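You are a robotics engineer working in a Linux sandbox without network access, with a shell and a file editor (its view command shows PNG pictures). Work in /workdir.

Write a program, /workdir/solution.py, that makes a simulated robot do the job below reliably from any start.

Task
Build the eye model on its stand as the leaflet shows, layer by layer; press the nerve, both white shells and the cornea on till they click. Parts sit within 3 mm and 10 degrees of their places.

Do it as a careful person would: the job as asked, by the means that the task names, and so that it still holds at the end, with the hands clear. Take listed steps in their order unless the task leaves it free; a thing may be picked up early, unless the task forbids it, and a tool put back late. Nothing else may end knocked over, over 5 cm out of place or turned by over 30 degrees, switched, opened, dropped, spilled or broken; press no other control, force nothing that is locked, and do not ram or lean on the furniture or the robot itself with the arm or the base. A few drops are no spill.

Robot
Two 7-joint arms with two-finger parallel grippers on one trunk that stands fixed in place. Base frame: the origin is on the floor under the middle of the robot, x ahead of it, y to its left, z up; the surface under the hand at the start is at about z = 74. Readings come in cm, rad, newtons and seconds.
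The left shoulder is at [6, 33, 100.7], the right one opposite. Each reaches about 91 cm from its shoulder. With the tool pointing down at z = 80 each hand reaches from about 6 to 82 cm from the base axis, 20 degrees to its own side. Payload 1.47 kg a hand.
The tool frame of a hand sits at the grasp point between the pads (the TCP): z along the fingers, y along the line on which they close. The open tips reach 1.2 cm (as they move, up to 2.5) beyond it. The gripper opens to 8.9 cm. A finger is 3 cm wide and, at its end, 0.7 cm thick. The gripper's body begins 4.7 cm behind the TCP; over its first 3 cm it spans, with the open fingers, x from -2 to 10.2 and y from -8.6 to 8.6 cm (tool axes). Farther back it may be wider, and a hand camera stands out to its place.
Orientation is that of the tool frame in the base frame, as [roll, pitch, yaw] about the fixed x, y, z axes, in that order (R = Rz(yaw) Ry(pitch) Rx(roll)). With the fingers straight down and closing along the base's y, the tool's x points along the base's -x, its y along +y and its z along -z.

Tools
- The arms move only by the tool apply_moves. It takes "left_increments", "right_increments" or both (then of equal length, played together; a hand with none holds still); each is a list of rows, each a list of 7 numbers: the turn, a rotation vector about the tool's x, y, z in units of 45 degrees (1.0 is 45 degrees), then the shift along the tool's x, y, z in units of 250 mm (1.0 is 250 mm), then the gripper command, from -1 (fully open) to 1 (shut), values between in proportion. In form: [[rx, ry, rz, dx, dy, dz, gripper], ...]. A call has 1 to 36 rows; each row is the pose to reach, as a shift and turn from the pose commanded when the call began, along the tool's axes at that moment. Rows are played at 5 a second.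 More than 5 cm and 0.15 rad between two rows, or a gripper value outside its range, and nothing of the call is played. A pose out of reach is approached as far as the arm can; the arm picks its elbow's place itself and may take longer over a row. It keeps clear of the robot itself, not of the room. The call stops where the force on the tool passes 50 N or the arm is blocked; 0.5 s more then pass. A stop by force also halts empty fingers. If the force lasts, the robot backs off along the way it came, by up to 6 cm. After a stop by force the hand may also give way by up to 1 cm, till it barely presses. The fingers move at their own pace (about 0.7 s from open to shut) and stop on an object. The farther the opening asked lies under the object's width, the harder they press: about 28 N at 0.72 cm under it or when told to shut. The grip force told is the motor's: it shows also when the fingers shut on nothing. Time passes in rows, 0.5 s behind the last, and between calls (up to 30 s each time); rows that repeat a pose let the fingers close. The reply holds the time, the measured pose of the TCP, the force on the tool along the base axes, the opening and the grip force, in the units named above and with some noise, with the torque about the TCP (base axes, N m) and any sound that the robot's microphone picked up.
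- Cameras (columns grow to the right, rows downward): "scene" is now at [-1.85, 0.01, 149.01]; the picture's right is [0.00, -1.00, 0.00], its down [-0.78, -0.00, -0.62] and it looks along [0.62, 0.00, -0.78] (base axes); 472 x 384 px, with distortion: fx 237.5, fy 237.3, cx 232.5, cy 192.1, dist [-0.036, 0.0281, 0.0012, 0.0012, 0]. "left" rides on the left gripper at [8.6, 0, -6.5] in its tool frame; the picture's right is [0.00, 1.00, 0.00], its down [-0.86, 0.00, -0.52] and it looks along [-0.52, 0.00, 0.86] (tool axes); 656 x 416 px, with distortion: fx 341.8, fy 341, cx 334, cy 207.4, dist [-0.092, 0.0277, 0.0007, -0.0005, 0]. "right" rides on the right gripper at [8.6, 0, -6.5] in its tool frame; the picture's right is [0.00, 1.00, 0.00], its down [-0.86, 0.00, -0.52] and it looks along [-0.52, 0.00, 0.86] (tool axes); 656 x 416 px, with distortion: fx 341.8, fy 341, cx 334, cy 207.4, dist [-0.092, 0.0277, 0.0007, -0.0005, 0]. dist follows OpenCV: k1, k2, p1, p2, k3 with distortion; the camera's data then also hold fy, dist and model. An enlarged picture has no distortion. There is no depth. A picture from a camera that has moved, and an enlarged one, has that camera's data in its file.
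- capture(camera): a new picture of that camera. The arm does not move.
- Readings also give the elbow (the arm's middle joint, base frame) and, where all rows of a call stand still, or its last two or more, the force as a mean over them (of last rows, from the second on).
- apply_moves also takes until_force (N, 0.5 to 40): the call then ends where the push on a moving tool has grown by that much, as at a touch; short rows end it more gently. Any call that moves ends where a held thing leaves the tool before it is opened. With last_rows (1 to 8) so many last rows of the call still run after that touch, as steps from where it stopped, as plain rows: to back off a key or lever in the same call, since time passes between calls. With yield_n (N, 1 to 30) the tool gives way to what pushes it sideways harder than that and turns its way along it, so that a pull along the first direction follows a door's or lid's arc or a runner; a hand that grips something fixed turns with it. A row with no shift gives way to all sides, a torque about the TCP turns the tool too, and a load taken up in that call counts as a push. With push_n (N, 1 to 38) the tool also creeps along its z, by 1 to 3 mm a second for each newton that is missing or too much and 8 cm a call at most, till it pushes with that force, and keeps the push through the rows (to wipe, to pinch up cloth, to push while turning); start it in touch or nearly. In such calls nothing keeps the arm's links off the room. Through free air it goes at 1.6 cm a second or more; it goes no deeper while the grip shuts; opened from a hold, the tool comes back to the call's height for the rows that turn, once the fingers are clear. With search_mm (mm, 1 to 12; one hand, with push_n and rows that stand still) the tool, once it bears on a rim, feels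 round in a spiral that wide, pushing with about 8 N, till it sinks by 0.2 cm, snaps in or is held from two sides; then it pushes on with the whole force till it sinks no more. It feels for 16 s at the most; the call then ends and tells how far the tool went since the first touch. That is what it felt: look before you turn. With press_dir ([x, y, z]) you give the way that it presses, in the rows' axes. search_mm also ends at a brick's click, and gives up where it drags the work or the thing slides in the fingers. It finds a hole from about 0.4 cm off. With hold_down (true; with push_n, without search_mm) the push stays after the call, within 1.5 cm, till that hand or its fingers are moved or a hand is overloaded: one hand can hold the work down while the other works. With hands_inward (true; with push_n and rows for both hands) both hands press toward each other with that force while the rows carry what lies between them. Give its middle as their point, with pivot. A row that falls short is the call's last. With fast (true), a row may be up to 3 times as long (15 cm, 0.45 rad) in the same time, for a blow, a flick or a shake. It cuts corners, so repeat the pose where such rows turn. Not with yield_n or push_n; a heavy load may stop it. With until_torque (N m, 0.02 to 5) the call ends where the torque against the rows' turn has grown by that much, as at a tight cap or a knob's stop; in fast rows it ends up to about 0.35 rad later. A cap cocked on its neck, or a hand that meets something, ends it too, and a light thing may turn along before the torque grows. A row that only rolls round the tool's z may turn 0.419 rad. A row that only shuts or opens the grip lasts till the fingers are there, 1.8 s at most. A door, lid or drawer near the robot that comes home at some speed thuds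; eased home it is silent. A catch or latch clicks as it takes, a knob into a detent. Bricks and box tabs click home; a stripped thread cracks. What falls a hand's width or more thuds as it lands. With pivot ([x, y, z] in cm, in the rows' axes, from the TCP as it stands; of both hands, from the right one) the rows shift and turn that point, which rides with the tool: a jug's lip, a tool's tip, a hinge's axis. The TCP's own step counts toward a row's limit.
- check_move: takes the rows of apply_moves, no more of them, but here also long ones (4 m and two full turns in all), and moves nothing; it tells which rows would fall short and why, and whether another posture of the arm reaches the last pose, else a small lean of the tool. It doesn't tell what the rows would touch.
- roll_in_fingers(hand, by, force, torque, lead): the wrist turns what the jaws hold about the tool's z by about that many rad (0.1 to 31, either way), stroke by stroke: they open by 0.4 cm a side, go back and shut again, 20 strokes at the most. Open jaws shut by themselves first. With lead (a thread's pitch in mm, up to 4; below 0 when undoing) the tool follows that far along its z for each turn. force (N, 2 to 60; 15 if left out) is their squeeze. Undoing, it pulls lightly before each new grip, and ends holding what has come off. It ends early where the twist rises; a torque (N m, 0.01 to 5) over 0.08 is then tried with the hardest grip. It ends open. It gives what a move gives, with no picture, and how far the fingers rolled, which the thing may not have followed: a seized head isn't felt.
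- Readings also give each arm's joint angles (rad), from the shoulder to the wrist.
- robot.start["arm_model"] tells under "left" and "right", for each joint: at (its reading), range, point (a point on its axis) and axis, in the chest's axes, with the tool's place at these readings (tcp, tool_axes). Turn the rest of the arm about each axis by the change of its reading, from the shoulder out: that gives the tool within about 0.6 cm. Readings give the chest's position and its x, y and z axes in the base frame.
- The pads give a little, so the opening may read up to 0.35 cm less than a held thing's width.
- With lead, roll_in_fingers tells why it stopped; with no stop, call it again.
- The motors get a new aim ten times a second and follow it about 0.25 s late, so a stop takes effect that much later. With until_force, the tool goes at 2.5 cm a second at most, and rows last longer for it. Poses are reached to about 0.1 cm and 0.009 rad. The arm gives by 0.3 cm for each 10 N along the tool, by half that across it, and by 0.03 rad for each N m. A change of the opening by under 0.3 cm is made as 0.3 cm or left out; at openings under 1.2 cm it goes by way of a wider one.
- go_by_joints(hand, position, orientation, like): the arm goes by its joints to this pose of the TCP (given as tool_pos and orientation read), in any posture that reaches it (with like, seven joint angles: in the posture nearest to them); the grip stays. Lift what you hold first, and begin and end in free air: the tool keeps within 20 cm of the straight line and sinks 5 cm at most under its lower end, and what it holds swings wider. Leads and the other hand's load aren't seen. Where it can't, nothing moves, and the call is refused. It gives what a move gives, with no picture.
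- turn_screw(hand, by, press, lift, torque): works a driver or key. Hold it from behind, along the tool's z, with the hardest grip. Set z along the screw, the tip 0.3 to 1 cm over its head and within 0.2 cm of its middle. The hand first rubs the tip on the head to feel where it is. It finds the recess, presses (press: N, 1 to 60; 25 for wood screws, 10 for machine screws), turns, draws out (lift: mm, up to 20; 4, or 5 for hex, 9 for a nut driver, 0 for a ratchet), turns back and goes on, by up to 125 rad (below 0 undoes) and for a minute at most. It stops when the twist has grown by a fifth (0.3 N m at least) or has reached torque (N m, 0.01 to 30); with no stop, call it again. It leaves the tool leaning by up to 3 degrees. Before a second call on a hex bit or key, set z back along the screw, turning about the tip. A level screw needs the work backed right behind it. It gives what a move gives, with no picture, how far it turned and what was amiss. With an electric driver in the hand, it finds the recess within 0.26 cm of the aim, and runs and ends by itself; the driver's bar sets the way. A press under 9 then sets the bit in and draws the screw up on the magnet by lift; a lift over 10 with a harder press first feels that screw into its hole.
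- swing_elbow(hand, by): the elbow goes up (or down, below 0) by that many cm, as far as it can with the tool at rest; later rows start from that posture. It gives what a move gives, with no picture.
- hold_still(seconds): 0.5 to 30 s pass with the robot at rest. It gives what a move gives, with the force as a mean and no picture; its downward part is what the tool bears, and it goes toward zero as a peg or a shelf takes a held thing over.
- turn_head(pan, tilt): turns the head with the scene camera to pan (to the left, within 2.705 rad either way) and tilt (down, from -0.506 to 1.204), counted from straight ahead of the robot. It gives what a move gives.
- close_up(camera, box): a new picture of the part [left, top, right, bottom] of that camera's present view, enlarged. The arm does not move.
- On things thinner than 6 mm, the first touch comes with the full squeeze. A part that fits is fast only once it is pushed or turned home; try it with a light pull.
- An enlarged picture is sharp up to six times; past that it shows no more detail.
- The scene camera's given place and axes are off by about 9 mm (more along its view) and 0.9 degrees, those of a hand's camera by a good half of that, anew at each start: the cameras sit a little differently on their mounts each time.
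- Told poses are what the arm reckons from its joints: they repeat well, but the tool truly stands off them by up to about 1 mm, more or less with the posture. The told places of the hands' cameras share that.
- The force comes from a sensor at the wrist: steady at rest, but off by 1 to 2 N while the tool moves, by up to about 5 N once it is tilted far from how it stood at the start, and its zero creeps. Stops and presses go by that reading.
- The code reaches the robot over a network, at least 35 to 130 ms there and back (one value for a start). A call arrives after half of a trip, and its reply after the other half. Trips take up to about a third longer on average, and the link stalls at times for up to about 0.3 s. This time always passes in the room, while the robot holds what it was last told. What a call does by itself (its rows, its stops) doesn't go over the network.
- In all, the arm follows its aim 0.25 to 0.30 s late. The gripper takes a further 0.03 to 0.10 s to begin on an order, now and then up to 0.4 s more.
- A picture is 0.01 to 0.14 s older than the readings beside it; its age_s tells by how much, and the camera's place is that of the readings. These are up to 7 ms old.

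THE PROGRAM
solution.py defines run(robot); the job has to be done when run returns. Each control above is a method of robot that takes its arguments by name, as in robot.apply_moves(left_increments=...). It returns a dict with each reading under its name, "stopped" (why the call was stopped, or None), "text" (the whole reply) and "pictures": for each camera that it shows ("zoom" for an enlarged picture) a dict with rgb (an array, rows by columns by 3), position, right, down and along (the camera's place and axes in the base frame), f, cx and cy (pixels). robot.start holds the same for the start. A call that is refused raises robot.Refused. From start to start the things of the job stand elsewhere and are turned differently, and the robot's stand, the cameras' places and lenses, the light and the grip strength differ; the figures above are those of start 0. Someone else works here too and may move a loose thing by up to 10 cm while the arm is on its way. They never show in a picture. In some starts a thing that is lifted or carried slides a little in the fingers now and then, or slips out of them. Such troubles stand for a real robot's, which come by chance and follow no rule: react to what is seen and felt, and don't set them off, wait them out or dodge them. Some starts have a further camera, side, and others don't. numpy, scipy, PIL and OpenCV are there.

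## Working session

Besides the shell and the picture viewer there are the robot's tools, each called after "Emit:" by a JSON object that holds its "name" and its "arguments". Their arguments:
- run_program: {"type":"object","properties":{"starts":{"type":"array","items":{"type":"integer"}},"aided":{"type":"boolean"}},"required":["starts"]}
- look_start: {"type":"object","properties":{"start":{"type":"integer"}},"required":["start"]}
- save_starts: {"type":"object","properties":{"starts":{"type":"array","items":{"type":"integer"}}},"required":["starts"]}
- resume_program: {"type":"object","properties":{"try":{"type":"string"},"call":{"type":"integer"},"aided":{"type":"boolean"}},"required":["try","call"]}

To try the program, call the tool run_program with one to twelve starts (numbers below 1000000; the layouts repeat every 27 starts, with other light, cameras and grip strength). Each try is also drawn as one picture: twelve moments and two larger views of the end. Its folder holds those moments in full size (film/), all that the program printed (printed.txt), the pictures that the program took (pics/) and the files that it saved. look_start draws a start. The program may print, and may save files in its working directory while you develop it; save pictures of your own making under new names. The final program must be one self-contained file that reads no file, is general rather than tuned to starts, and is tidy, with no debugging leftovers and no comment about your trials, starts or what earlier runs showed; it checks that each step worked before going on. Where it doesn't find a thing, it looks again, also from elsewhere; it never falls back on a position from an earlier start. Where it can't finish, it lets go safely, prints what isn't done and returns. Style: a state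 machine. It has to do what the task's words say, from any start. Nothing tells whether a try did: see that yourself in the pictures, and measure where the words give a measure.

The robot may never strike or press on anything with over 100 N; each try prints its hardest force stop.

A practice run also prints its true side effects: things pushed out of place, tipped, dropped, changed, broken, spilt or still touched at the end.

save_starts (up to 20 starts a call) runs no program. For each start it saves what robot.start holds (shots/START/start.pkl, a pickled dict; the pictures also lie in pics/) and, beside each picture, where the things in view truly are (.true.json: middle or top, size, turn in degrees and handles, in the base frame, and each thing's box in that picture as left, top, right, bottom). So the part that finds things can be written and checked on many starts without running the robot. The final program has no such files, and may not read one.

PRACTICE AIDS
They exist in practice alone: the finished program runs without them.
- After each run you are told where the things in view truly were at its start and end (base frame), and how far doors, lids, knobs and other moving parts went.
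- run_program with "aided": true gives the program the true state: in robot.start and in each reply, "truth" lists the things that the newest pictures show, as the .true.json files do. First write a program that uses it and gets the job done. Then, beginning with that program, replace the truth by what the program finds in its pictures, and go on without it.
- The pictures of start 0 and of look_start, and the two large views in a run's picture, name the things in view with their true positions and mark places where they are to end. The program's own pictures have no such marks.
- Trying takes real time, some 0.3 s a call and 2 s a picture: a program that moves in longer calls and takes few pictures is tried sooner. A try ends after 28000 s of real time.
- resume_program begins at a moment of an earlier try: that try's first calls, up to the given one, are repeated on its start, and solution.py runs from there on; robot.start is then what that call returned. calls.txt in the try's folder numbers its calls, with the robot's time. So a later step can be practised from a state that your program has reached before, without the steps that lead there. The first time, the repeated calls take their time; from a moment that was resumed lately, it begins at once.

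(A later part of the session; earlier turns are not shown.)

```bash
cd /workdir; echo ----; cat exp/flips.py | head -90; echo ----; cat exp/resume.py | head -40; echo ----; cat mkresume.py; echo ---; cat flow.sh
```

```text
----
# dev only: turns parts upside down, then lets the program right them
def drive(job,part,righting):
    job.obstacle=part; job.visits.clear(); job.turns.clear(); job.misses=0
    if part.name not in job.scene.loose: job.survey(); return False
    c,h=job.best_hand(); job.use(h); state=job.inspect; n=0
    while state.__name__ not in ('choose','review') and n<12:
        log('>',state.__name__,job.hand.side); n+=1; job.visits[0,state.__name__]+=1
        if righting and state.__name__=='pick' and job.scene.loose[part.name].tilt()<35: return True
        try: state=state()
        except Slipped: state=job.recover
        except (Stuck,ROBOT.Refused) as e: log('STUCK',repr(e)[:200]); state=job.regroup
    return False
def run(robot):
    global ROBOT,unrest,holds
    ROBOT=robot=Logger(robot); job=robot.job=Job(robot); u0,h0=unrest,holds
    try:
        job.begin(); job.survey(); g=np.random.default_rng(int(abs(robot.start['left_tool_pos'][0]*1000)))
        for k in g.permutation([1,2,3,4,6,8,9])[:4]:
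            p=PARTS[k]; L=45 if k<5 else 20
            unrest=lambda part,tilt:max((135 if k<5 else 100)-tilt,0); holds=lambda part:[(L,part.pinch,b,0) for b in part.bites]
            log('INVERT',p.name); drive(job,p,False); unrest,holds=u0,h0; job.obstacle=None; job.visits.clear(); job.survey()
            for a in range(4):
                log('RIGHT',p.name,a,'true tilt',ROBOT.truth[p.name]['tilt'])
                if drive(job,p,True): break
            log('RESULT',p.name,a,'true tilt',ROBOT.truth[p.name]['tilt'])
    except Exception:
        import traceback; print(traceback.format_exc()[-700:]); log(traceback.format_exc())
----
CASES=[{'first': 'relocate', 'maps': 'eJztnfezFTX/x/GHO/wgM3LHGWCGqw4X514VaRcRpIhYEAUFAUURsIJgL9gVUB8VEBELiKICCljAggUsWAAFKTYs8Oc8m012N7ub7NlzNptkc96v+TJfn3Y2+eRF8kl2k3TrBgAAAAAAAAAAAAAAAAAAAAAAAAAAAAAAAAAAAAAAAAAAAAAAAAAAAAAAAAAAAAAAAAAAAAAAAAAAAAAAAAAAAAAAAAAAAAAAAAAAAAAAAAAAAAAAAAAASNLCY7owoDRaanAiBzxwl1hDC+gZAQ8cpoVvaQG9QuCBy3ge9MqibwA8cBriQd8M+jHggdv4HvST00GBB9Ukd5NRDzqknO0DD6qIN93rnne6zzw4W8ZQAjyoEKTh6Z/uJ57Yw5vydc+hQkv3Hq2929o7Bw6VMMIDHlQG0gV4DU//9DipZ2vPnif1yKFCy4knndznlP5nDBo2QsyYMWPgQWXwuwCv4emf1pN79e7V6+TWHCr4w8Jpp585+JxRY2TAg4rg9QWkC/Aanv7p3advW9++fXrnUCHqD86DB5XGHxF6nOR1AV7D0z99Tzmtvd9pp7QlVBDJEOYHXSPhQZWhI4LXB/Rt8xqe/jmt/+mdHaf3b4+rIO4XgvnC0BHwoMKwEcHrA05t79/ej/45vfPMAQPOPKMzpkKYOCZ+AB44ANHgZDoS9O84o7Oj0/9z5oDBQ4YMHhRXIUgcEybAAxcgaV5vNhKcNWjg2QP9P4OHDBs+/JxhcRVY4uibEPsFeFB5/CyPjAhkJBjc1TW0axj5c87wkaNHjxoZU6EfSxyJCbwI8KDy+NNFMuvr8EeCYeeOHDHyPPJn1Gi//WIqdNDEkZgQEwEeVJtgutibrAL5I8HI0ekmDFUYeDbtFzwTPBFOhAeOEE0XT+3fOWDIOUILOBW6hvr9gmfCqX17t3IdAjyoMC3cdLF/x1mDh0ktYCp4w4XfLww4s6P/KX34kQEeVJZoAdGfLp41qOvcTA2ifmHYkEFnnn5abGSAB9WE5QWt3HSxa7j8HVFchZHDhwzojI8M8KCShHlBn2i6mFcDj5HDBp8VHxngQRWJ8gJ/AZFOF/NrMGb0uV2JkQEeVI8WfhmZjAiy6aKcUfzI4H+7hPeNVSNYMKB5ARkRMqaLMriRgX27hO8PqgXpDPwFA5YXkBGhXgv4kaGVfbvUG98jVQl/TKALBjQvqL8v8AlGBvKqIViC6BwwZLj8x+CBTdBXi3TBoHELxgQjg/+qIVyCGDxMnh7AA5tgrxbpgkEDeUEEGRnO8l81tEVLEFkrUfDAItgHpR10waBxC8aQkaFrsP+qIfh2qcYSBDywiOAD80H1LRiIRTjXf9UQfrtU4xfhgT0E83wvoSswJASMJq8aBoffLtX4RXhgDcEXJ948PyOhq8+Ec8Jvl2r8d+GBNdDJQo15fp0mjOK/XYIHVSCYLGTP88sCHthCMFnInufDA7ehL4P8yUKuL07ggYME36N63QEZFVRlB/CgWkTfo5Ik0cSoAA8sgP8e1UySCA8sILZ90UySCA8sIL590UiSCA/Mk9i+aCRJhAfmCZYN6v8eFR64RPiOsdB3J/Cg6rBvyjO3L8ID94n2Fhi0AB4YJ8ceE3jQBMADQIAHgAAPAAEeAAI8AIRw/cDUijI8sIJwPdHYqwV4YAPhZ4lmRYAHhgk+UzYsAjwwDf3+4NTcZ6LBAzehZx4EZyTCg6YlFMH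Yx4nwwAqYCEp3tMGDCsLtcJWfZAUP3Cc62Q7fJzY1bFUR3ys3Ob4HJqcM8MAKgkUERWehwIOKEk0ZBpn5bBke2EF4DZOhbQzwwBKisxONbGuCB7YQnqVqZJsjPLCF4GxlM9ue4YE1sLPW+xiZNsADewgvZVJ0pCo8qCjRMUkdupNFeGAVLbEj1zUmi/DAMrgrGHQmi/DAMqIrWbR+lgIPbCO4oknvZynwwDryXbAGD5wn14WLEvwT1vMdsQ4PrKfRTY/sxoV8Vy7AA+tpzIPwBpZ8V7DU5QH0MEFDHkQ3MuW7kim/B+QccO+P9jA0PdEm6Px/pbkb2vJd0ZbXgxb/HPATT+wOEXQTbIKuY+LoaRDe2NjAKb1yD/zpS8/Wnif1gAi6YZugz8jfkL4GwQ2uDZzaLfOghS5n9Ord62SIoB02cczbkKNHjaQasBud+VP8c3YoEg/Y9fN9+rb17X3ySZhM6IZ9x15raZmuFozwJotDqAb0hnfu9XXeDkXsQbC2ecpp7adiUmkA2R1+rOED6GrBUG+yOOBMqoFnQXfu9XXukUHoQfSug/42PNBNescjNYA1fABdLTibTBZPZxp0J/O7Fv4SwFwjg8CDFvYxPck5T2O/bTAkzQm345H2ANQA1vABdLWgo8ObLHoZIt9UYYeSc2RIe8BSA/ItREf/U/pAAzNEOx5pD0ANCBo+wF8t6NePTBb7xP7Ghvshco4MKQ+C1ODU/h2dpKtphQZGCHc8DqI9ADOANXyAv1rg4U0WSYbINVWdI0PSgyg16DiTjgpIDowQHpt0BusBqAFBwweQ1QKPk8k6T3zFjxsZcogwsmtgZ3ub/7e+JZYadJyFUcEkwWk57f1ZD8AMYA0fQFYLPE7y131Tc77gRL7aKcJ5wwadQds7nG+wzyQxKpiFidB2StADUANYwwcQAQiC90DRiXw5UoRR5wym/T+3/kDGhAEYFUwTXOwY9ADUgKDhA4gALeKXgfxm+lojw+jhQwZ0Jtcjva4Eo4J52EWvQQ/ADAgavkUuAPe/zz15HDlscPr9BFukxKhgFnrxc9gDdK/V8On/ff7J4+hzBe8r/S4Co4Jx/Ivgox6g/v99HZNHwfcLg87EQqItNNT+0f+6jmXF1PdMg5EcuEJdy4qJ7xtp4ojkwAnqW1bkv3fuGoQpo0PU+cIp2P9Apw8YFZyh3hdOlFHDMSo4Bj8y5P1qdRRGBfeQfduUMTic22XjQmLe9TMgpP7T3GlyYH5USKycdufX0+FE3dS7bTZMDkyPCi3xVyknnhS9X4u9ZbGoz7Ka+rbJkVHBjoVEr9wxWqPX7fF3rhAhF/V5YM+UkZQ7Rp/g85vYRxjB17mgBnV5YNGU0S93jNPo53inxP7N4Gt9s4WtAPV4wI0KxqeMtNw8/eknerF/L9i9k/+FfLNSjwf2jAphuXnOIp/sxj7ZDnbzyT7Q4aRodkHq8MCiUSEqN8egoUOHDub/jbODr2ckH+zxUnSXfMLXLD1Ifg+sWkgM57vcDq6u4SOGD43Bvp6RfMAbk6LHSfwnvamFCV4Q45Uvg9we2LWQGO7+H8Zt6Rw1ht/gOWJE8PWM5IP+mBStJ3Of+HPLUr4fgSBMDeoEN6D4/99kOIqT2wNbFhJpqf0XI7XWw9nXM52SDT4xKXr3ibb8BK0f+sEECdSgTnQPB5TugR388FGxsSSvB9YsJLJS+92B/37sggsljD+ffj0j2fAXl6LtlNOCLYCtQeuHflBBQjWoEz2CAYUa0iORgHYX7Rewl5we2LOQGJWadAfDRo4Zf6mECReN476jSm0AjkvR3v90tiWYfZTNIH4wQUI1qBOtwYBCDWlNJKA9grHEdKzykdMDm6aMUZZIuoNxF0+8Qszll148flz4HVXyQICEFOSzS/+IgOCjbNZfED+oIOFgwpzoHQwo1JDeiQS0lY0lFoQrD6EHw0lmJTts1aopI58lku5g0tRpQqZMmkhNEB4QkpCCfHZJjgwJP8pm/QXxgwoSDibMibZgQKGGtCUS0N50LLHi700OAg8GD/GnXuLDVm1aSCRwZ8aR7mD6zGsFXDN96hW+CReMO38sXxlei1AKUvNzYh9lnx364QsSDSbMifZgQKGGtCcS0DY6ltjRgdaGecDqLTls1a5RIXaG5AUTJk2dMWuOgOtnzqAmTLjk4ou47DGmRSgF6QlHxT7KHhr64QsSDSbMic5gQKGGdCYS0HY6lliSUNWEnqUQ9IPiw1ZH2zUqxJKa8ZdOnjZz9o23pLj5htmzfBMmT7r8sol8+shpkeoruI+yR4R+EEG4wYQ5MTAYUKghAxMJaKc/ltgywaoJ/TItyIvEh6163YFNo0LMgwsvvWLatXNuWZDitltupCZMu2rqlCuj7DGuRaKvGCc7lJ4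fTJgTXcGAQg3pShxMNJCMJdYsuNQk2DkdzpLoYau8CLQ7sGdUEHpwd5I7Fsz3Tbh25jVXezJE8Fok+4pUMiGCOTEyGFCoISMTB5V1kbGEjaaW/PXJhO2cDldN6GZmfkNDcP6BNV7zH9OFHjyQ4N47qQlz58y+ftZ1UfoY1yLeV6SSCeHylEyV+LxkpDeW0Oy6IodL0p3TwaSXHW7Ab2gIz0OxpTrRtPE8zoNHYzy86H7fhHm33HwTkSGC1yLRV6STCeH6lFiVlB+j2V+ginjQjfvcNzjsJLbVjTsfyXRRKfxR45wHi3meeISacPvCBbfNn3crlz/GtIj1FelkQoRUlbgfNv4Fqkm0KC44HsO6+1j4qwd4D/4X8cxSasJ99959ly8Dl0ByWiSkSCcTIiSqxP240Ma/QLlpEW11s9UDfy085sHykGXMhIceXPSAJ8M9Uf4Y1yLWV6STCRFSVXg/fA+sC1wdpDdBk+mCXdWRe/BSwMoVvglPPvH4o1SGCF6LuBSCZEKERBXej+p7kN4EbV+2k+HBa4zV1ISnn1q6hMjwWJRAxrXgpRAkEyKkqkR+OOFBcmQYaV22k+XBmz7r1vomLF/2/HNMhghei5gUomRChESVyA8nPEiODP4qkl3ZTqYHGwhvr/dNWPXiyhd8GZ7lMsiYFpwUomRChFSVwA9HPEicumvfsFDDgy1btmx+dyMxYc1rr77yMpOBSyE5LWJSiJIJERJVAj/c8YA/ddfGSXANDz766MMPfBPefGPd61SG1WECmdCCk0KUTIiQqkL9cMeD2Km7Nk6Ca3nw2SfbiQmbNm545+23mAwRvBYxKUTJhAiJKtQPlzzgT921sTI1PfjSN2Hrls3vMRnWvxkS14KTQpRMiJCqQsYVxzyITt21sTI1PfjqK8+Ej7dv8waI95kMEbwWMSlEyYQIiSqeH4sd84BLEWysTG0Pvv36qy+/2PHZp4EMW7eExLXgpBAlEyKkqiz7n3MeRCmCjZWp7cF3u7/95utdOz0ZPmcyRPBaxKQQJRMiJKqsWu6gB0GK0K6yMqo+5pe+Z4o8+OmnH3/Y/V0ow47PQuJacFKIkgkRMlVectMDdtWHssqEW3yK7x6WvXfmPfjl531793gyfM9kiOC1iEkhSiZEiFVx1IPggzVVlaFfu3A3xBTQQfIdSsyD/YcOHtgfyrD7u5C4FpwUomRChFgVZz1gH6ypqUwL+/otujGqiA7i79ISHhz+/bcjhw8d/JXJEMFrEZNClEyIEKnisAf0r7CSytDvW/wtPokLxBq6Q0T4nWrKg7+O/vXnH0yGA/tD4lpwUoiSCREiVZz2wB/SVVQmuPezLbpRMq1DPZ1DPg/+O/bfv//8zWSI4LWISSFKJkSkVXHcA48WBZUJ7/1sj26YTelQV+eQ04PjBF+Go3+FxLXgpBAlEyLSqkg8sO8DngIU9oC/9zO8cTqtg7BzkP1klB+MvWjildOvm3vrwnsWPbbk2RWr16zfuHXbjp279xw4cvTY8ZBj/0XwWsSkECUTIpKqyDyw502tgllaUQ9i936GN9CndRB1DjIbuPnC+RdfNmXGrBvm3X7vg48vfe6Fl9e+ten97Z/v+n7vr7/9fVzKMZEUomRCRFIVqQcWvKmNHfJU6DCGgh5wV4KT/XJd0fbAuA6izkFqA7/d+ZLLp159/Y3z77jvoSeeen7lK6+//e4HH3/x9Q/7Dv7+j9wDsRSiZEJEXBW5Bybf1MZP+eIOAWv0B4t5wF0JftagIcPOHRltD4zrIOocBDbQKnKnYFwwYdJV18y+6bY773/4yaeXvfjqunfe+/CTL7/58edDf/yb04O4E/FkQkRclQwPjKSJAgH4Q8AaFqFIbWJXgg/qYvvp2favmA7CziFtQ/dwj0V0CsbkaTPn3LzgrgceWfzM8lWvvbFh80effvXtT78c/vO/BjyIdxASeFUs8kAqAHcIWOOnTReoTTw1SN4sH9NB1DmkbWAHUvkDDXcKxrVzb1l496JHl/xvxUtr3ty4ZdtnO7/bs//IX8dqt3jDBKrY4QFvgECA6BCwAqdNN16bRGoguRKO6iDqHNI2sAOp6EDTGZ2CUW+aqAzjHqQNSAsQHQLGnTZd95Mark0yNci890fQOQhsYAdSsT3Zg4NhYXahNLE8D0rNE2UGpAUIDwHjTpuuf+rQoAfi1KAWfOeQtoF1DeEZDeeODoaFBYrSRLUelDRvzDYgLUB4CFh02nR4fnB+GvMgnRqMyz5UgN85LrOBzSmiM1vOv+jSYFhYpC5NVOaB8nWkPAakBQgOAeuKTpsOzw/OX7CGPEilBmPHX1zjUIFo57jMhmBOEZ7hNHb8hMunTA+GhaUa00QTHuQ0IC1AcAhYdNp0dH5w/k6hEQ9SqcHY8Zd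MnJR9qgC3c1xiQ3D8UHCm2/njL7nsymnXXH9DMCysXL12/aat23fs2r33wG9HNWigc1yITivJNiAtQDDoRqdNh+cH15Ez1u9BOjUgLTZZcthleue4zIbg+CF2xuO4iyZcNvmqq2fNvfm2O4JhYZ3eNFFjnsidXpRtgECAMPtip013hucH15Ez1u2BIDXwW2yG8LBL0c5xiQ3B8UN+Fcd5A83lV14147o5N82//e4HHg6Ghc0600R980b+NLNsA2Qn4sZMOIPrFHIOD/VaLUwN/BabXeNYgWDnuMSG8PihseePu8D7zYmTpky7+rrZN85beNf9Dz2+5JlgWPhMX5qY7YHC187Bx6KNGxA3YRDXKeTMGaNRLpcI4tSAtlj2sQLRznGJDcHxQxddfMkEz4Irpk6/ZtacG29dcOd9Dz62+OnnX3gpGBZ260oTsz1QmCYGH4/XNGB8rRkZO3c86hTy5ozhqXl50h1ZasBarCb+znGxDdHxQxMvu3zSZM+CGTOvn3vTvAUkOXjyqedWrHr19beCYeGgnjQx2wOFaSI99LZ/R80+4MJaMzJ67jjXKSRyRmlRw0N1c3gtTw1oi2WfKxDuHJfYEBw/dOWUqVdN8yyYNfuGm+cvvPNekhw8u/zFV9a+ueG9D4JhQUt6kO2BwjSRfXDRcVatUeDCS7NnZOzc8ahTSOSM8k6BHbKdZ5zLSA1Yi9XC3zkutiE6fmj6jKuvmXmtZ8GNt9x2+133LXrYTw5eXvPGO+++v+3TLzUOC9keqE0Tw6NJMvMA8pVeFvTcca5TiOeMGRNJcuh+rgq1ZKYGtMWyDxYIThaQ2BAcP3TdrOtnz5nrWTDf62Huf/CRJ5Z4ycFqLznYtOWjT77Y9d1P2oYFbR5ER5Pw55tKPMiakNFzx6NOIZEzZkwkx+Sc/wRjgiQ1oC1W42ABerKA2Ibo+CFPgZtuvmWeZ4HXwzz02JNLn3k+SA4+/nzntz/uO3BE07Cg0QO27zh2vqnMg4z5mH/uONcpxHPGrInkmHzrIdGYIE4NWIvlOllAYkNw/NCt8+bftmDh7Z4F93tjwuKnnl32wqpX1q6nycE3P+zdf/gPLYtIOj2ILqiLnXwt8UA6IaPnjkedQiJnzJhItozJtT7KjQmS1IC2WJ6TBcQ2RMdTEQXuuvve+zwLyJjw3PKVq19dGyQH3+/55dDvR/VkB8ePHzt65MCe3Tt3bNu6cf2a1SueXfLYonsW3jr3uulXTrxorNrXzlGqmDUySG8hYAdEkqNCuU4hnjNKJ5L+PpYc563Hp4vi1OBxv8VynSwgsSE4nuoeT4EHFj34kGfBYjImvPjya6+vf2fT1jA5+EvLGpLP37/9uvf7XZ9vf3/TW2tffuG5pY8/eO/t826YNWPKZRefX9/CS00PuFRR3iFIbyFgB0SSo0KjTiGRM0omki10X1vt+xeS00VhauAlc6TFcpwsILYhOp7KV+DRx5940rPgf2RMWLPurQ3vbmXJwa/akgPCP78f3PfD1198/MG7b7/+ysrnn3riofvumH/j9VdPvfyScdHCixoR8qSK0lsI6HSMnDvOdQrxnFE2kSSt27OV/Hp0H4uoRunvz4SpgZfMeS2W52QBiQ3B8VSPEQWWLH3qac+CFStf8saEtze+9/5HH+8gycEBfckB4d8/Dv384zdffvLhe++se/XFZU8/+fD9d9520+xrrpo04YLR0c2nqt401UwVZbcQsOkYOXc86hQSOaNsIklat1fvMWO4+5lEKYJguihMDUgy98bbOU4WENsQHU9FFXju+WXLPQtWv/b6m+9s2vzBtk8+/4omB3/rSg4I//15+Jefvv3q0482b3jjtVXLn1n8yAN3Lbh5zsxpky8dH92ErEyEmqmi7BaC8C6ChxZFnUI8Z5RNJOn3oG1jWIcgudtZuJIsTA38ZG7T5hwnC0hsCI6netZX4IWVL67yLFhLxoQtH27/9Iud33zvrxzoSw48jv11ZP+e73Z+tm3LxjfXvLTif0seXXT3wlvmXjv9iokXj2M3oyu7qitHqii5hSC8i+DJJ6JOIZEzyiaS9HvQdv/npXe9S1aShakBSea2fFj7ZAGxDdHxVFSBl1959bU1a9etp2PCZ1/u+vaHPT/rTQ4IskRx6qRLLzp/1HAmgrJFhFqpouQWgvAugqeXRp1CPGeUTSTb2Peg9PdJjQQpgnQlWZQa0GQux8kCEhuC46lWUwVeX/fGm54F77Ix4bsf9/5y8IjW5IAgThRnz5w+5fIJ48dSEdQtItRMFSW3EAR3ESxfFnUKiZxRNpFsZ9+DjglEEKQIGSvJgtSAJXM1TxYQ2xAdT0UVeOvtdzZs3ORZEIwJ+w4c+u3Pf3QmBwRRorjglhuuv2balZddQkRQvJgUXXO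fx4P4bMwbYOllBOFdNbUnkmd0su9BgyekU4TMl8yi1ID9xa15soDEhuB4qvVMgfc2b9nqWfBJMCYc/v2o5kHhuChRXHTvHbfdPHfW1VdN9kRQvJclTBVlHYL4FoLgLoI17DKC4K6aVKeQnkgOGsi+Bw2eEE8R6OpC9kvmVGrA/uLWOllAbEN0PBVV4P0PPvxo2/aPPQvCMeFvrSkiJZkoLn3i4Qfuvn3+TXOum3HVZNWLy2GqKJ07im8h2MDuIqDXUqwK76qpPZEkn4Qm7vzmUwS2upD9kjmdGtC/uDVPFpDYEBxPtTVQ4NPPdnzhWfDt7p/27TcxJvgc/e3A3t27dmzfumn92tUrlz2z5PGH7r9r4bwbZ5fwkqH23FF4CwGbjHl/jehlBMFdNalOIT2RJJ+EJt9zRylCK1tdyH7JnE4N6F/cWicLiG2IjqeiCnzuKbBz19ffeBbs+fnA4d//0j8m+HCJ4rrXXnrh+acXP/bgfXeW87KpW825o/AWgmAutpVeRhDeVVN7Iim+sTRIEfyFJt+CzJfM6dSAJXO1ThaQ2BAcT7UjVOC73T/86Fmw3xsT9C4bcISJ4uaNb73+6qoVzz315CNlvXTsVnPuKDwtiuL9NaKXEQR31aQ6hfREkruRknsISxHoQhO1IPMlczo1oMlcjZMFxDZEx1NRBb4nCuzd9/MvngWmxgQCSxQ/2/7BexveXPvKi8vLfOnYrdbcUXL6PJ2L0csIwrtqkp1CeiLJ30gZHxmCPXLB6kLGS+bYK6BwnadmMndMakNwPNXuSIEDBw8d9iwwME+IyksSxd1ff/nptvfffeeNNdKXjgo7hIxUUXJ6HJ2L0csIgrtqUp1CeiLJ30g5JiECeyUV7DbNfMn8ajI1OPJHzr+4aRui46moAr/6Cvz+x59/mbTgOEkUD/7803e7vvjkoy2bpC8dFR6CkJkqSk8d9/rU3f5lBOFdNclOIT2RjN1IGX8O2yMXri4My3jJHH8F1Mg6T9yG4HiqA5wC//z7n7ERgfHvn0cO7Pvx252ffyx76aj4MIysVFF6mqT312jPT7tZp7A9njPKJpKxy20TD2KvpAaGu02zXjLHXgE1vM5zLHGSGVXgbwsUoPzzx+H9e3/4RvLSUf2hKFmpovxU0cMH93sm0E4hnjPKJpLxy21TQ9Do2OrCuKyXzPFXQMXWeaKTzI7ao4DPsaO/H/pFz1eKTAR5qij34M/fjhxkncLX8ZxRNpGMX24r2hkVri6M4/YZZqwk15UaZIacTCosUoCi72tV5oE8Vcw6ddwzgXYKu2M5o2wimbjcVrAzyl9dCHebXpHxktnoKyBt6PYgI1XMOm36Xy/RIp1CODxkTyQTl9sKdkb5qwvRbtOsl8wmXwFpQ7sH8lQx+9TxY/8e5YaH7Ilk8nLb9M4ouroQ7TadlfGS2eQrIG1o/Ho98ECWKtY8ff7faHjInkgmL7dN74yiqwvcbtOM1MDoKyBt5Pp6XXmHIEoVa3pATPgr1SmkJ5Kpy21TO6PY6gK323R+Rmpg8hWQNnJ8va56YJCkijk8CIaH7Ilk6nLb1M4otrrA7zbNeMn8q8FXQNqo9fV6CaeqSlLFXB4cT3YK6YnkmtTltsmdUcHqAr/b9H75S2Yl00Xbyfx6vaTTdcWpYl4P4p1CeiKZvtw2uTMqWF2I7TbNeMncBBoYmDDIUsX8HhyPOoX0RJJ+BRi7sTR1UAVbXYjtNl0sf8lsoFm0Y8IDcapYlwfyiWTyk1APwUEV/upCfLdpgy+ZHcGMB6KPl+v04Lh4Ism+AozdWJo6qILJEN9tuqLIS+bKY8QD4cfL9Xsgmkh+kfwk1ENwUIW/upDYbVr8JXOFMeOB6OPlRjxITSSDrwBjN5amDqpgMiR2m65V9JK5kpjyID13bMyD4/FO4ccfkp+EeggOqvBXFxK7TZP7DJslNfAx5IFg7tiwB1ynEH4FGLuxNHVQBZMhuds0uc+wWcYEgjEPUnPHAh4cDzqFw4cOJj8J9RAcVOGvLqR2mzbJS2YRpjxIzx2LeeB3CtFXgLEbS1MHVTAZUrtNze4zNIr+F46BB8nXDEU9OE4//Ep+EuohOKjCX11I7zZtjpfMQvS/cIxEiKWKCjzwOZa63DZ1UAWTIb3b1Ow+Q6Pof+EYihBPFVV54BO73FZwUIW/uiDYbWp0n6FRDLxwDDyIp4pKPfAJbixNHVTBZBDsNjW6z9AoJl44BiLEUkX1HgQIDqrwVxdEu02bckwgGJswJF8zlOdB6qAKJoNot2mzzRNCDHrAvWY4Z1SJHggOqvBXF+zabWoYYxNHXwSaKp4xaNh5JXqQOqiCyWDZblPDGJs4dmMdQlt758CukSV6IDiowl9dsGy3qWHMTRy7sdub+nWcPXREiR6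kDqpgMti229Qs5iaOujxIwVYXbNttapbsc5ajBCF2Fi130wX5p5bwnyrhgc8xKBAj65xl7iKG6JYTems3/Zfkn71/6k5vc6/rFnbTHoAE0nOW+YsY2IUG3bqxW7vZpSfkn71/6kFvcw/+K/k1iPLEsRdNvHL6dXNvXXjPoseWPLti9Zr1G7du27Fz954DR7TdUdPcSM5Zjl3EwC408FqZ3dpN7zfwr7lo7dmztad/mzv7r9SjQThvPP/iy6bMmHXDvNvvffDxpc+98PLatza9v/3zXd/v/fW3v01HqDkQnrMcv4iBXWhAWpnd2k3vNyDXuPfu3atX717+be7sv1KXBsE60rhLLp969fU3zr/jvoeeeOr5la+8Ti86/mHfwd91H0DepAjOWU5cxMDOmfOPo2W3dtP7DcgRhG1tffu29fVvc2+r77oGdvUzXVe+YMKkq66ZfdNtd97/8JNPL3vx1XXvvEcvOj70R1Mv7+gjdc5y8iIGds6cfxxtz1Z6aze934AcQdje3q+f93/kNvf2+q5rCK5+9l88j7908rSZc25ecNcDjyx+Zvmq197YsPmjT+lFx0XTxLzlAQAAAAAAAAAAAAAAAAAAAAAAAAAAAAAAAAAAAAAAAMB6TjBdAGAFJ/iYLgUwzQkRpotSQdyJ2QkJTJenMjgWrqQHbt< truncated 40672 characters >KSekX6RPI0hNrolshy+6I4Ywwtwf0Swd1eacLMrekJcGWXx0Vqq7TMhl8Bdhygfv8jX37Dxw+euKfMxnDmuik9Nv0CWT4xJroVsiyW2I448vtAfnSgeeB5tOFCBcdFaqu0zoy7PafwuM9gmWfM1c8cPiI0yeczezNIpPS3akTyHAnZPlWyCic0eX1gH7poOSB3tOFKFXXaT0ZfAXYI1i8528cP5neJ0Q/z52UZkwgI0+sKdsKGb0lhjO0nB4IWDqIeKD1dKGMsuu0ngz7/KfweAocPf73CceCsznd9SalZVc1qyeQkZ2Q5Vsho7fEcAaW0wMBSwcVHug7XSgnvE57/Jgvg6/AMVcB9vyNvBZc8ialxzImkNEn1pRvhYzcE8MZVj4PhAwSzfSgdJ02kOGo/xQeX4Fz52t7+MLFc1kTyOhOyIqtkJF7YjiDyueBkEGiqR64MBn+82XwFfivVgX8T8qYQJY/saZ8K2TkphjOeHJ5IGaQaLQHLq4MZ/2n8BRf5EidQJbvhKzcChnCGUoeDwQNEs33wOUi31N4GCkTyMon1lRshQxviuFtQg4PBA0SLfGAgsQJZOVOyMqtkOFNMZwtyOGBqEGiOcvKEoifQFY/saZyK2TpphjO78/hgahBoknLyuKJm0BW74Ss2gpZuimG9+szPRA2SDRrWVk41RPIuCfWVG2FDOD89kwPxA0SjVtWFkzlBDLuiTXVWyEDOL880wNxg0QDl5UFUzaBjH9iTdVWyOC2GM6vzvJAxCakOA9a9HShRGQCGf/EmuqtkMFtMbzfnO6BkE1I8CCR0gQy4Yk1MVsh/dtiOL84wwMRm5BCDTBtrMbfFhv/xJq4rZD+bTGcX5vugbilA9cDTBtjuHA26Yk1WzbHboX04P3WVA/ELR14HmDaGEPSE2vYTsi4rZAenF+a6sEgcUsHJQ8wbawm9ok17k7IuK2Q3n0xnF+Z6kHw82RCegVMG5OJeWKNtxMybiukd18M7zemeZDxO7aEHmC6UE7STsjYrZDujTGcX5jqQfbvWsMDUcTvhIzdCuneGMP5dake5P2de3gggridkDxbIVOBBxpTvROSaytkGgo9wDJSLsp2QvJthUz7lrMnjx7Yt2f39m1bNq5ZteytRS8teHLuw9Punzhu9LDBkfGBkGkjlpHyEuyE5N0Kmcx/p47F/pzxnbcNH3JT+c+bt25NqgOWkWrkIucPEqYS+ZW6yM8ZP3DP+DEjKn7enBHoQCEElpF04nzMzxk/8tCUSXdV/rw5I9AhIgS3B1hG0oLqnzN+5ok5M6ZW/7w5w9chIgSHD5gu6ETlzxkvenHBvLlxP2/O8HUIheDxAR5oRdJAseLnzbs4BDqEQnD4gGmjXsQPFKt+3ryHg69DRIhUH7JOB5g26kTcQLH6583Zs7oCHUIhUn3I/D1STBt1onqgGPfz5uxZXb4OESHSfMjze6ROt4BpoyZUDhRjf97cfVaXr0MoRKoP6ZtXIj/urcmvuLZ4zp46enDf3t2pP2/uPqvL1yEUItWH9M1s4a9UO92CFr/i2uKJDBSTft7cfVZXoEMoRJoPndKvT/k/5xt0Czr8iqvZpI7FAAAAAAAAAAAAAAAAAAAAAAAAAAAAAAAAAAAAAAAAAAAAANCyaNWqleomkNGqlU3RSKOVj+p2kNGqlXUhCaZVFNWNIaNVKz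vjEkOrSlQ3iIyqyGwKjpK4RFmUqvjwbIqQn8QcWZSllBhtCrMo6emxKEFZgVoVbE3kyYw9qckVrVUR5yB3UuzJSv6Q7Yo7gRrTYU8+ag3cquDLKJIJe1JRKHq7UsCRA3uSwJEDGxLRwsMP4U2EselosYHHQ5MOo5LSAkPOhjIp2uemJcVaI/Sp0TJFLSJIHkQlSJdEWR4eGYLzpC5ftsYlCDnpkpo32+KRgsykiU6fNYEoQEHu6NNofADqUZfCCOa2nrASalGdyDLMa7a4wkhGdSLjMKi9ssokHNWJTMOAhiqqGj2qE2k4qstHhupEGo7q8pGhOpGGo7p8ZKhOpOGoLh8ZqhNpOKrLR4bqRBqO6vKRoTqRhqO6fGSoTqThqC4fGaoTaTiqy0eG6kQajurykaE6kYajunxkqE6k4aguHxmqE2k4qstHhupEGo7q8pGhOpHEyI5IdfnIkJo1kaiJSVndqJGYM5Goikx6vUQhJVuCURia1FqJREayhKI2Nml1Eo2EXAlFcXCSqiQe8akSifLwJFRIDqITJRT18QmvjywE50koGgQouDryEJsmkWgRocjSSEVolkSiR4QCKyMXoVkSiR4hiiuMZEQmSSSaxCiqLNIRmCOR6BKkmKIoQFyKhKJLkGKKogBxKRKJNlGKKIkShGVIIBqFSV4PVYhKEDcpbdMoTuJqqENQfpKz5v5HNIcxuazML0HueVueEpEVcOYnZxZJmyk3zvRP4o1LGwrnhyeVfO2UGWfWpxUPSDO4CsyTyuLtlBNnXH9V/XmF2qIjJKVOzSd5QyUEmvvzirVFQwgrXjSjtbZUWKD+ILaWDyzWFg0RU/1IagW0VESkGd1A0gcWa4qGiJSAOE+cH0rePnigxoM6vg+lbxo8UKIBpQdU7SH5HB1oiR4Qtofqo5TTYjwQ0Ch4YLIHpO2h+zDFGOgBX6C07SH8NLXAA672EH6aWgz0gKtfIG4P5ccppYV5QN0g2s9TCDzgahDt5ylErAdi1hM5NiiStgcewAP/Q2k/TyFGelDgY+FBOgZ5wPOxQryEByo04NqrKsaDApsWdMVQDwre2Ebanjp4YJgHghoED8zyQFSD4IF6Dwo+B4O0QfBAAw9yf7a4BsEDYz2gnjjSfpxCDPKgmAhCW2QPBnuQ/64jeJCJyR5kf7zoFtmD0R5kfYHwFtmDQR7U+hXiW2QRAiWgznptXyKlSfYgpv5Ckl7Lt0hqkj0IKL6opOf+JnlNsgfKqgtOuoZNsgea5MpJuo5tsgWa3ErJuY5tsgai5MrIuY5tsgai5MrIuY5tsgai5EpJuZaNsgSa3MpJuZaNsgSa3MrJuJ6tsgOa3MrJt67tsgGa3MrJtr4tMx+a3MpJts5tMx2i3ErJtc5tMx2i3EpJtdaNMxyi3ErJtN6tMxui3ErJtN6tMxui3ErJtN6tMxui3EpJtObNMxqi3EpJtObNMxqi3EpJtObNMxqi3EpJtObNMxqi3EpJtObNMxqi3EpJtObNMxqi3EpJtObNMxqi3EpJtObNMxqi3EpJtObNMxqi3EpJtO7tMxmq3MpItObNMxqq3MpItObNMxqq3MrItN6tMxuq3MrItNaNMxyi3ErJtdaNMxyq3MrItc5tMx2q3MrItc5tMx2q3MpItsZNMx6q3MZkW9P72uBBHFS5lZFxLRtlCUS5lZJyLRtlCUS5lZJyHdtkCzS5lZNyHdtkCyS5lZRzHdtkCyS5lZR0DZtkDSS5lZR0DZtkDSS5lZR1/VpkDyS5lZR1/VpkDyS5lZR1/VpkDyS5lZN27RpkEzTJlZF37RpkFVTZFZ56rRpTahLdhymGLL2Z6Y8tR97KkLaEMG0Un6UFlAnmQWIz+fJVR/dZOkGZYF4kNZMyV4U/SzcoE8yPnGYS5ogr9zpBmmBu5DSTMDU0RdAA0gRzI6eZhImhKoNySBPMjZxmEqaFrhCKIU0wN7KaSZYS6nIogzjBvMhqKNXXCKiIGmjTy428htJ8g7jCSIY6vdxIayXJV4gvkCRoc0uAvDZSfIecIkmANLMkyGsiwXfIK5RgKPNKhLwW8n+H3GIJhDCrZEhsHu+3KKmZCOhSSorEtnF9j+Lq0UGWzpaJ6vKRoTqRhqO6fGSoTqThqC4fGaoTaTiqy0eG6kQajurykaE6kSRURRENLCnEcK8px5RBdfnIKJoA5VRsdY68Eb4WG2z8W7i+IAn3u2K+sC64DyDr/x1pbfC/YsKRnAuer9OKArFTpavqjVY56ig080SBmQh1xQ1PlsWhpSOi7ianyurgUhBSepMTZXl4SYipvsF5sj2+BMSU39w0WR9gAkLKb3CarA8wASHlNzhRloeXiJDiG5woy8NLREjxDU6U5eElIqT45ibK8vCSEVF7g/Nke3yJiC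i+wXmyPb5ERBTf4DzZHl8iIopvcp5sjy8JIdU3OE+2x5eEkOqbnCX7I4xFjAAGZ8n+CGMRI4DBSWoBIcYhxgCDk9QCQoxDjAEGp8n6AOMRU3+D02R9gPGIqb/BabI+wHjE1N/gNFkfYDxi6m9wklpAiLGIUcDcLFkeXgbwIMDWuGoCHmSkQHXrpNKiPUi8Tb6lAg9MjoKaFu6B6sZoREvzILgh3+gQ6OHQwPAk2hADGTwaGJ5DG2Igg8sDs5NoQQh08HlgeBZNbz8hLdoDEAIPAAMegDr0C8ADHoA69ArAAxaAuha9mghCuDSAB9YAD0Ad5grAAx6AOv6NaarbD0jg1QAe2AE0AHU4HQAXbg3ggRXAA1DXcm9iAeXAA1BHc4ej6hgANxQawAPzgQegDhoAD3gA6qgeg6E6CsAJjQbwwHTgAaijeziS6jgAH9AA1OF0AFyoNIAHZgMPQB3l81RVRwI4oNMAHpgMPAB1tE/ZVh0LKA48AHXED91XHQwoCqkG8MBYoAGow+kAeMADUIdfZgIuxBrAA0OBB6BOwM83qg4IFAIagDqcDoALuQbwwEjgAagT8hvfqkMCtSNAA3hgIPAA1InRAB6YBzwADGgAPOABiAAPQBnwAESBByAKPABR4AGIAg1AhOryw4MWTOQsAA9aPK1K/wELAAAAAJHkn68DAAAAAAAAAAAAAAAAAAAAAAAAAAAAAAAAAAAAAAAAAAAAAAAAAAAAAAAAAAAAAAAAAAAAAAAAAAAAAAAAAAAAAAAAAAAAAAAAAAAAAAAAAAAAAAAAAAAAAAAAAAAAAAAAAAAAAAAAAAAAAAAAAAAAAAAAAAAAAAAAAAAAAAAAAAAAAABUUceP6hAAAfAAMOABYMADwIAHgAEPAAMeAAY8AAx4ABjwADDgAWDAA8CAB4ABDwADHgAGPAAMeAAY8AAw4AFgwAPAgAeAAQ8AAx4ABjwADHgAGPAAMOABYMADwIAHgAEPAAMeAAY8AAx4ABjwADDgAWDAA8CAB4ABDwADHgAGPAAMeAAY8AAw4AFgwAPAgAeAAQ8AAx4ABjwADHgAGPAAMOABYMADwIAHgAEPAAMeAAY8AAx4ABjwADDgAWDAA8CAB4ABDwADHgAGPAAMeAAY8AAw4AFgwAPAgAeAAQ8AAx4ABjwADHgAGPAAMOABYMADwIAHgAEPAAMeAAY8AAx4ABjwADDgAWDAA8CAB4ABDwADHgAGPAAMeAAY8AAw4AFgwAPAgAdFsC9X8CAWgrSYlSyLQiMIRTyqk5SEPaERRCIB1VlKwprQCAKRgeo0JWFNaASByEB1mpKwJjSCQGSgOk1JWBMaQSAyUJ2mJKwJjSAQGahOUxK2hEYQhxRU5ykJW0IjiEMKqvOUhC2hEcQhBdV5SsKW0AjikIPqRCVgS2QEcchBdaISsCUygjgkoTpT8dgSGEEcklCdqXhsiYwiDjmozlQ8tkRGEYccVGcqHlsio4hDDqozFY8toZHEIQXVmYrHltBI4pCC6kzFY0twRHFIQHWm4rElPLI4hKM4UQnYEiV1HOJQlaF0bAlWUBwCkJ6aXNgSs9g4KJGXk1qwJW7xcZAhJyE1YkvY4uMggzgkU/JH0071cZBBHowZ+aNopQ5x0EEfhgn542+jHnHQISIG/fPH20Jd4qBEQAja54+zgdrEQYuACDTPH1fzNIqDHPIA9M4fT+t0ikMA5AHonD/eCusShxCom69x/kjKrEEcgiBuvL75o6u12jgMQdv8kZZbYRzGoGn+iAuuKgyD0DOB1CVXFIZJaJlA8poricIwNMyggLLLD8I49EuhiMLLjsFAtMuhkNJLjsFEdMuhmNrLjcFM9MqhqOrLjMFQtMqhsPJLjMFUdMqhuPpLC8Fg9EmiSAUkhWAy2iRRqANyQjAaXZIoVgIpIZiNJkkUbAE8yEaLjMED9eiQMHigARokDB5ogfJ0wQNNUJwsaAAY8AAw4AFgwAPAgAeAAQ8AAxoABjwADHgAGPAAMOABYMADwIAHgAEPAAMeAAY8AAx4ABjQADDgAWDAA8CAB4ABDwADHgAGPAAMaAAY8AAw4AFgwAPAgAeAAQ8AAx4ABjwADHgAGNAAuMADwIAHwAMeAA94ACLAA1AGPABRoAGIAg9AFHgAokAD4AEPgAs0kMn/AbkUjBw=',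 'key': [37.96, 44.94, 100.13, 47.85, 13.02, 94.9], 'start': {'chest position': [-0.01, -0.01, 100.69], 'arm_model': {'left': {'at': [0.5311, -0.42394, -0.19391, 2.12913, -0.08046, 1.42942, -2.7763], 'range': [[-3.05433, 3.05433], [-2.02458, 2.05949], [-3.05433, 3.05433], [-0.05236, 3.15905], [-3.05433, 3.05433], [-1.65806, 3.10669], [-3.05433, 3.05433]], 'point': [[6.0, 33.0, 0.0], [6.0, 33.0, 0.0], [-4.39, 39.1, 26.71], [0.17, 37.6, 28.83], [33.08, 25.68, 31.66], [33.08, 25.68, 31.66], [40.18, 22.96, 21.96]], 'axis': [[0.0, 0.0, -1.0], [0.5065, 0.8622, 0.0], [0.3546, -0.2083, -0.9115], [0.3455, 0.9351, -0.0793], [-0.9247, 0.3537, 0.1407], [0.3573, 0.934, 0.0003], [-0.0003, -0.0002, 1.0]], 'slides': [False, False, False, False, False, False, False], 'tcp': [40.19, 22.97, 6.98], 'tool_axes': [[-1.0, 0.0001, -0.0003], [0.0001, 1.0, 0.0002], [0.0003, 0.0002, -1.0]]}, 'right': {'at': [0.74665, -0.22742, -0.07261, 1.93889, -0.01623, 1.42873, -2.46196], 'range': [[-3.05433, 3.05433], [-2.02458, 2.05949], [-3.05433, 3.05433], [-0.05236, 3.15905], [-3.05433, 3.05433], [-1.65806, 3.10669], [-3.05433, 3.05433]], 'point': [[6.0, -33.0, 0.0], [6.0, -33.0, 0.0], [1.15, -37.49, 28.55], [5.15, -34.3, 29.73], [32.49, -12.44, 32.58], [32.49, -12.44, 32.58], [38.41, -7.67, 22.88]], 'axis': [[0.0, 0.0, 1.0], [-0.6792, 0.7339, 0.0], [-0.1655, -0.1532, 0.9742], [-0.6255, 0.78, 0.0164], [0.7709, 0.6212, -0.1407], [-0.6274, 0.7787, 0.0002], [0.0005, 0.0007, -1.0]], 'slides': [False, False, False, False, False, False, False], 'tcp': [38.42, -7.66, 7.9], 'tool_axes': [[-1.0, 0.0015, -0.0005], [0.0015, 1.0, 0.0007], [0.0005, 0.0007, -1.0]]}}, 'pictures': {'left': {'position': [31.53, 23.05, 114.16], 'right': [-0.0001, 1.0, -0.0014], 'down': [0.8556, 0.0008, 0.5175], 'along': [0.5175, -0.0011, -0.8556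], 'f': 341.8, 'cx': 334.0, 'cy': 207.4, 'fy': 341.0, 'dist': [-0.092, 0.0277, 0.0007, -0.0005, 0.0], 'model': 'radial', 'age_s': 0.046}, 'right': {'position': [29.88, -7.67, 115.09], 'right': [0.0013, 1.0, -0.0008], 'down': [0.8554, -0.0007, 0.5179], 'along': [0.5179, -0.0013, -0.8554], 'f': 341.8, 'cx': 334.0, 'cy': 207.4, 'fy': 341.0, 'dist': [-0.092, 0.0277, 0.0007, -0.0005, 0.0], 'model': 'radial', 'age_s': 0.033}}}, 'state': {'foot': [48.87029546302002, 11.418434242010456, 74.00538049765345], 'done': 9, 'table': 74.02441444200447, 'loose': [['cornea', [53.56199895087245, -8.425497100278726, 75.7909875154497], [-0.07557056917081748, 0.008697142617824212, 0.9971025267170293]]], 'boards': [[[56.6767206777328, -6.693944136495022, 74.8], [[0.9999964494182152, -0.0026647984844684206, 0.0], [0.00266479848446842, 0.9999964494182152, 0.0], [0.0, 0.0, 1.0]], [[5.5, 4.5, 1.87, 1.55, 0.25], [-0.55, 4.5, 1.74, 1.4, 0.25], [-6.2, 4.5, 0.5, 0, 0.8], [-5.5, -4.5, 1.64, 1.35, 0.25]]], [[57.72044798091724, 30.530441302838163, 74.8], [[0.988910960205686, -0.14850963869415232, 0.0], [0.14850963869415232, 0.988910960205686, 0.0], [0.0, 0.0, 1.0]], [[4.9, 4.2, 0.4, 0, 0.6], [-4.75, 4.2, 1.05, 0, 0.8], [-6.2, -4.5, 0.88, 0.5, 1.1], [-1.0, -4.5, 0.8, 0, 0.8], [4.95, -4.5, 1.97, 1.65, 0.25]]]], 'side': 'right', 'left': [[[8.920838297775813, 0.05359883609663124, -5.855672773372067], [[0.00018247341555888307, -0.8538340709595729, -0.5205452391214955], [0.9999659730923084, -0.004137340469516574, 0.007136881068887938], [-0.008247385101034434, -0.5205288288677603, 0.8538042626718098]]], [4.6863884925842285, 4.736692428588867, 4.7150726318359375], None, [[-0.053141124799072514, -0.019607644301004257, 0.003102385114516437], [[0.9999982123672895, -0.0018871606723028, -0.00011784236402847132], [0.0018870442320329584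, 0.9999977388229643, -0.0009805167126683216], [0.00011969249014475468, 0.000980292586111275, 0.9999995123499577]]]], 'right': [[[8.778041096209153, -0.0042644389157830455, -6.274117726183257], [[0.004210346149146501, -0.8571995710955711, -0.5149671526407035], [0.9999891006213949, 0.004648264334863609, 0.00043849411296990453], [0.002017826483680351, -0.5149633860307375, 0.8572097989547477]]], [4.830317497253418, 4.837285041809082, 4.774683475494385], None, [[-0.08017988334454174, 0.059870795295729806, -0.011753692940999372], [[0.9999962837195169, -0.0016749864732489217, -0.0021510386954263685], [0.0016758446402835607, 0.9999985168816709, 0.00039721429953105985], [0.002150370176603207, -0.0004008176300398404, 0.9999976076238032]]]]}}]
def run(robot):
    global ROBOT
    ROBOT=robot=Logger(robot); now=robot.start
    c=min(CASES,key=lambda c:norm(vec(*c['key'])-vec(*now['left_tool_pos'],*now['right_tool_pos'])))
    for p in c['start']['pictures'].values():
        p['rgb']=np.zeros((416,656,3),np.uint8)
        for k in('position','right','down','along'): p[k]=vec(*p[k])
    robot.start={**now,**c['start']}; job=robot.job=Job(robot); s=c['state']; S=job.scene; mk=lambda b:b and Body(*b)
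    S.foot,S.done,S.table=vec(*s['foot']),s['done'],s['table']; S.loose={b[0]:mk(b) for b in s['loose']}; S.boards=[(Pose(a,x),f) for a,x,f in s['boards']]
    job.hand=job.hands[HANDS.index(s['side'])]
    for h in job.hands:
        m,w,held,off=s[h.side]; h.camera.white=vec(*w); h.camera.mount=Pose(*m); h.offset=Pose(*off); h.camera.calibrated=True; h.held=mk(held); h.asked=2*h.held.shape.radius-1 if held else WIDEST
    import zlib,base64; M=np.frombuffer(zlib.decompress(base64.b64decode(c['maps'])),np.uint8).reshape(3,*MAP.shape[:2]); S.heights,S.bare,S.in_front=M[0]/8,M[1]>0,M[2]>0
    job.begin=getattr(job,c['first']); accept=job.accept
    def stop():
        nxt=accept()
        return nxt if S.done<=s["done"] else None
    job.accept=stop
    try: job.run()
    except Exception:
        import traceback; print(traceback.format_exc()[-700:]); log(traceback.format_exc())
----
"""mkresume.py run:n ... -> exp/resume.py, a dev harness that carries on from logged states"""
from dev import *
import base64,zlib,json
def plain(x):
    if isinstance(x,np.ndarray): return x.tolist()
    if isinstance(x,np.generic): return x.item()
    if isinstance(x,dict): return {k:plain(v) for k,v in x.items()}
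    if isinstance(x,(list,tuple)): return [plain(v) for v in x]
    return x
cases=[]
for a in sys.argv[1:]:
    run,n,first=a.split(':'); n=int(n); E=entries(run); st=next(E)['reply']
    for e in E:
        if e['n']==n: rd=e['read']
        if e['n']==n+1: break
    start={k:st[k] for k in('chest position','arm_model')}; start['pictures']={h:{k:v for k,v in st['pictures'][h].items() if k!='rgb'} for h in HANDS}
    from t22 import wides,scene_of
    W=[v for v in wides(run,0,36) if v.wide]
    for v in W:
        m,w,_,_=e['state']['left' if v.eye[1]>0 else 'right']; v.camera.white=w; v.camera.mount=Pose(*m)
    S=scene_of(e['state']); S.chart(W[:4]); maps=base64.b64encode(zlib.compress(np.array([S.heights*8,S.bare,S.in_front],np.uint8).tobytes())).decode()
    cases.append(plain(dict(first=first,maps=maps,key=list(rd['left_tool_pos'])+list(rd['right_tool_pos']),start=start,state=e['state'])))
open('exp/resume.py','w').write('CASES='+repr(cases)+'''
def run(robot):
    global ROBOT
    ROBOT=robot=Logger(robot); now=robot.start
    c=min(CASES,key=lambda c:norm(vec(*c['key'])-vec(*now['left_tool_pos'],*now['right_tool_pos'])))
    for p in c['start']['pictures'].values():
        p['rgb']=np.zeros((416,656,3),np.uint8)
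        for k in('position','right','down','along'): p[k]=vec(*p[k])
    robot.start={**now,**c['start']}; job=robot.job=Job(robot); s=c['state']; S=job.scene; mk=lambda b:b and Body(*b)
    S.foot,S.done,S.table=vec(*s['foot']),s['done'],s['table']; S.loose={b[0]:mk(b) for b in s['loose']}; S.boards=[(Pose(a,x),f) for a,x,f in s['boards']]
    job.hand=job.hands[HANDS.index(s['side'])]
    for h in job.hands:
        m,w,held,off=s[h.side]; h.camera.white=vec(*w); h.camera.mount=Pose(*m); h.offset=Pose(*off); h.camera.calibrated=True; h.held=mk(held); h.asked=2*h.held.shape.radius-1 if held else WIDEST
    import zlib,base64; M=np.frombuffer(zlib.decompress(base64.b64decode(c['maps'])),np.uint8).reshape(3,*MAP.shape[:2]); S.heights,S.bare,S.in_front=M[0]/8,M[1]>0,M[2]>0
    job.begin=getattr(job,c['first']); accept=job.accept
    def stop():
        nxt=accept()
        return nxt if S.done<=s["done"] else None
    job.accept=stop
    try: job.run()
    except Exception:
        import traceback; print(traceback.format_exc()[-700:]); log(traceback.format_exc())
''')
---
#!/bin/bash
for d in runs/$1_start*; do echo -n "${d#runs/}: "; grep -E ' > |DROPPED|SLIPPED' $d/dev.txt | awk '{if($3==">")printf "%s ",substr($4,1,3); else if($3=="DROPPED") printf "[%s] ",$4; else printf "!"}' | sed 's/cho ins pic car ali low ver acc/./g; s/cho ins pic car ali low pre ver acc/P/g; s/cho ins pic car rel/R/g; s/rec sur rev/S/g'; echo; done
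```

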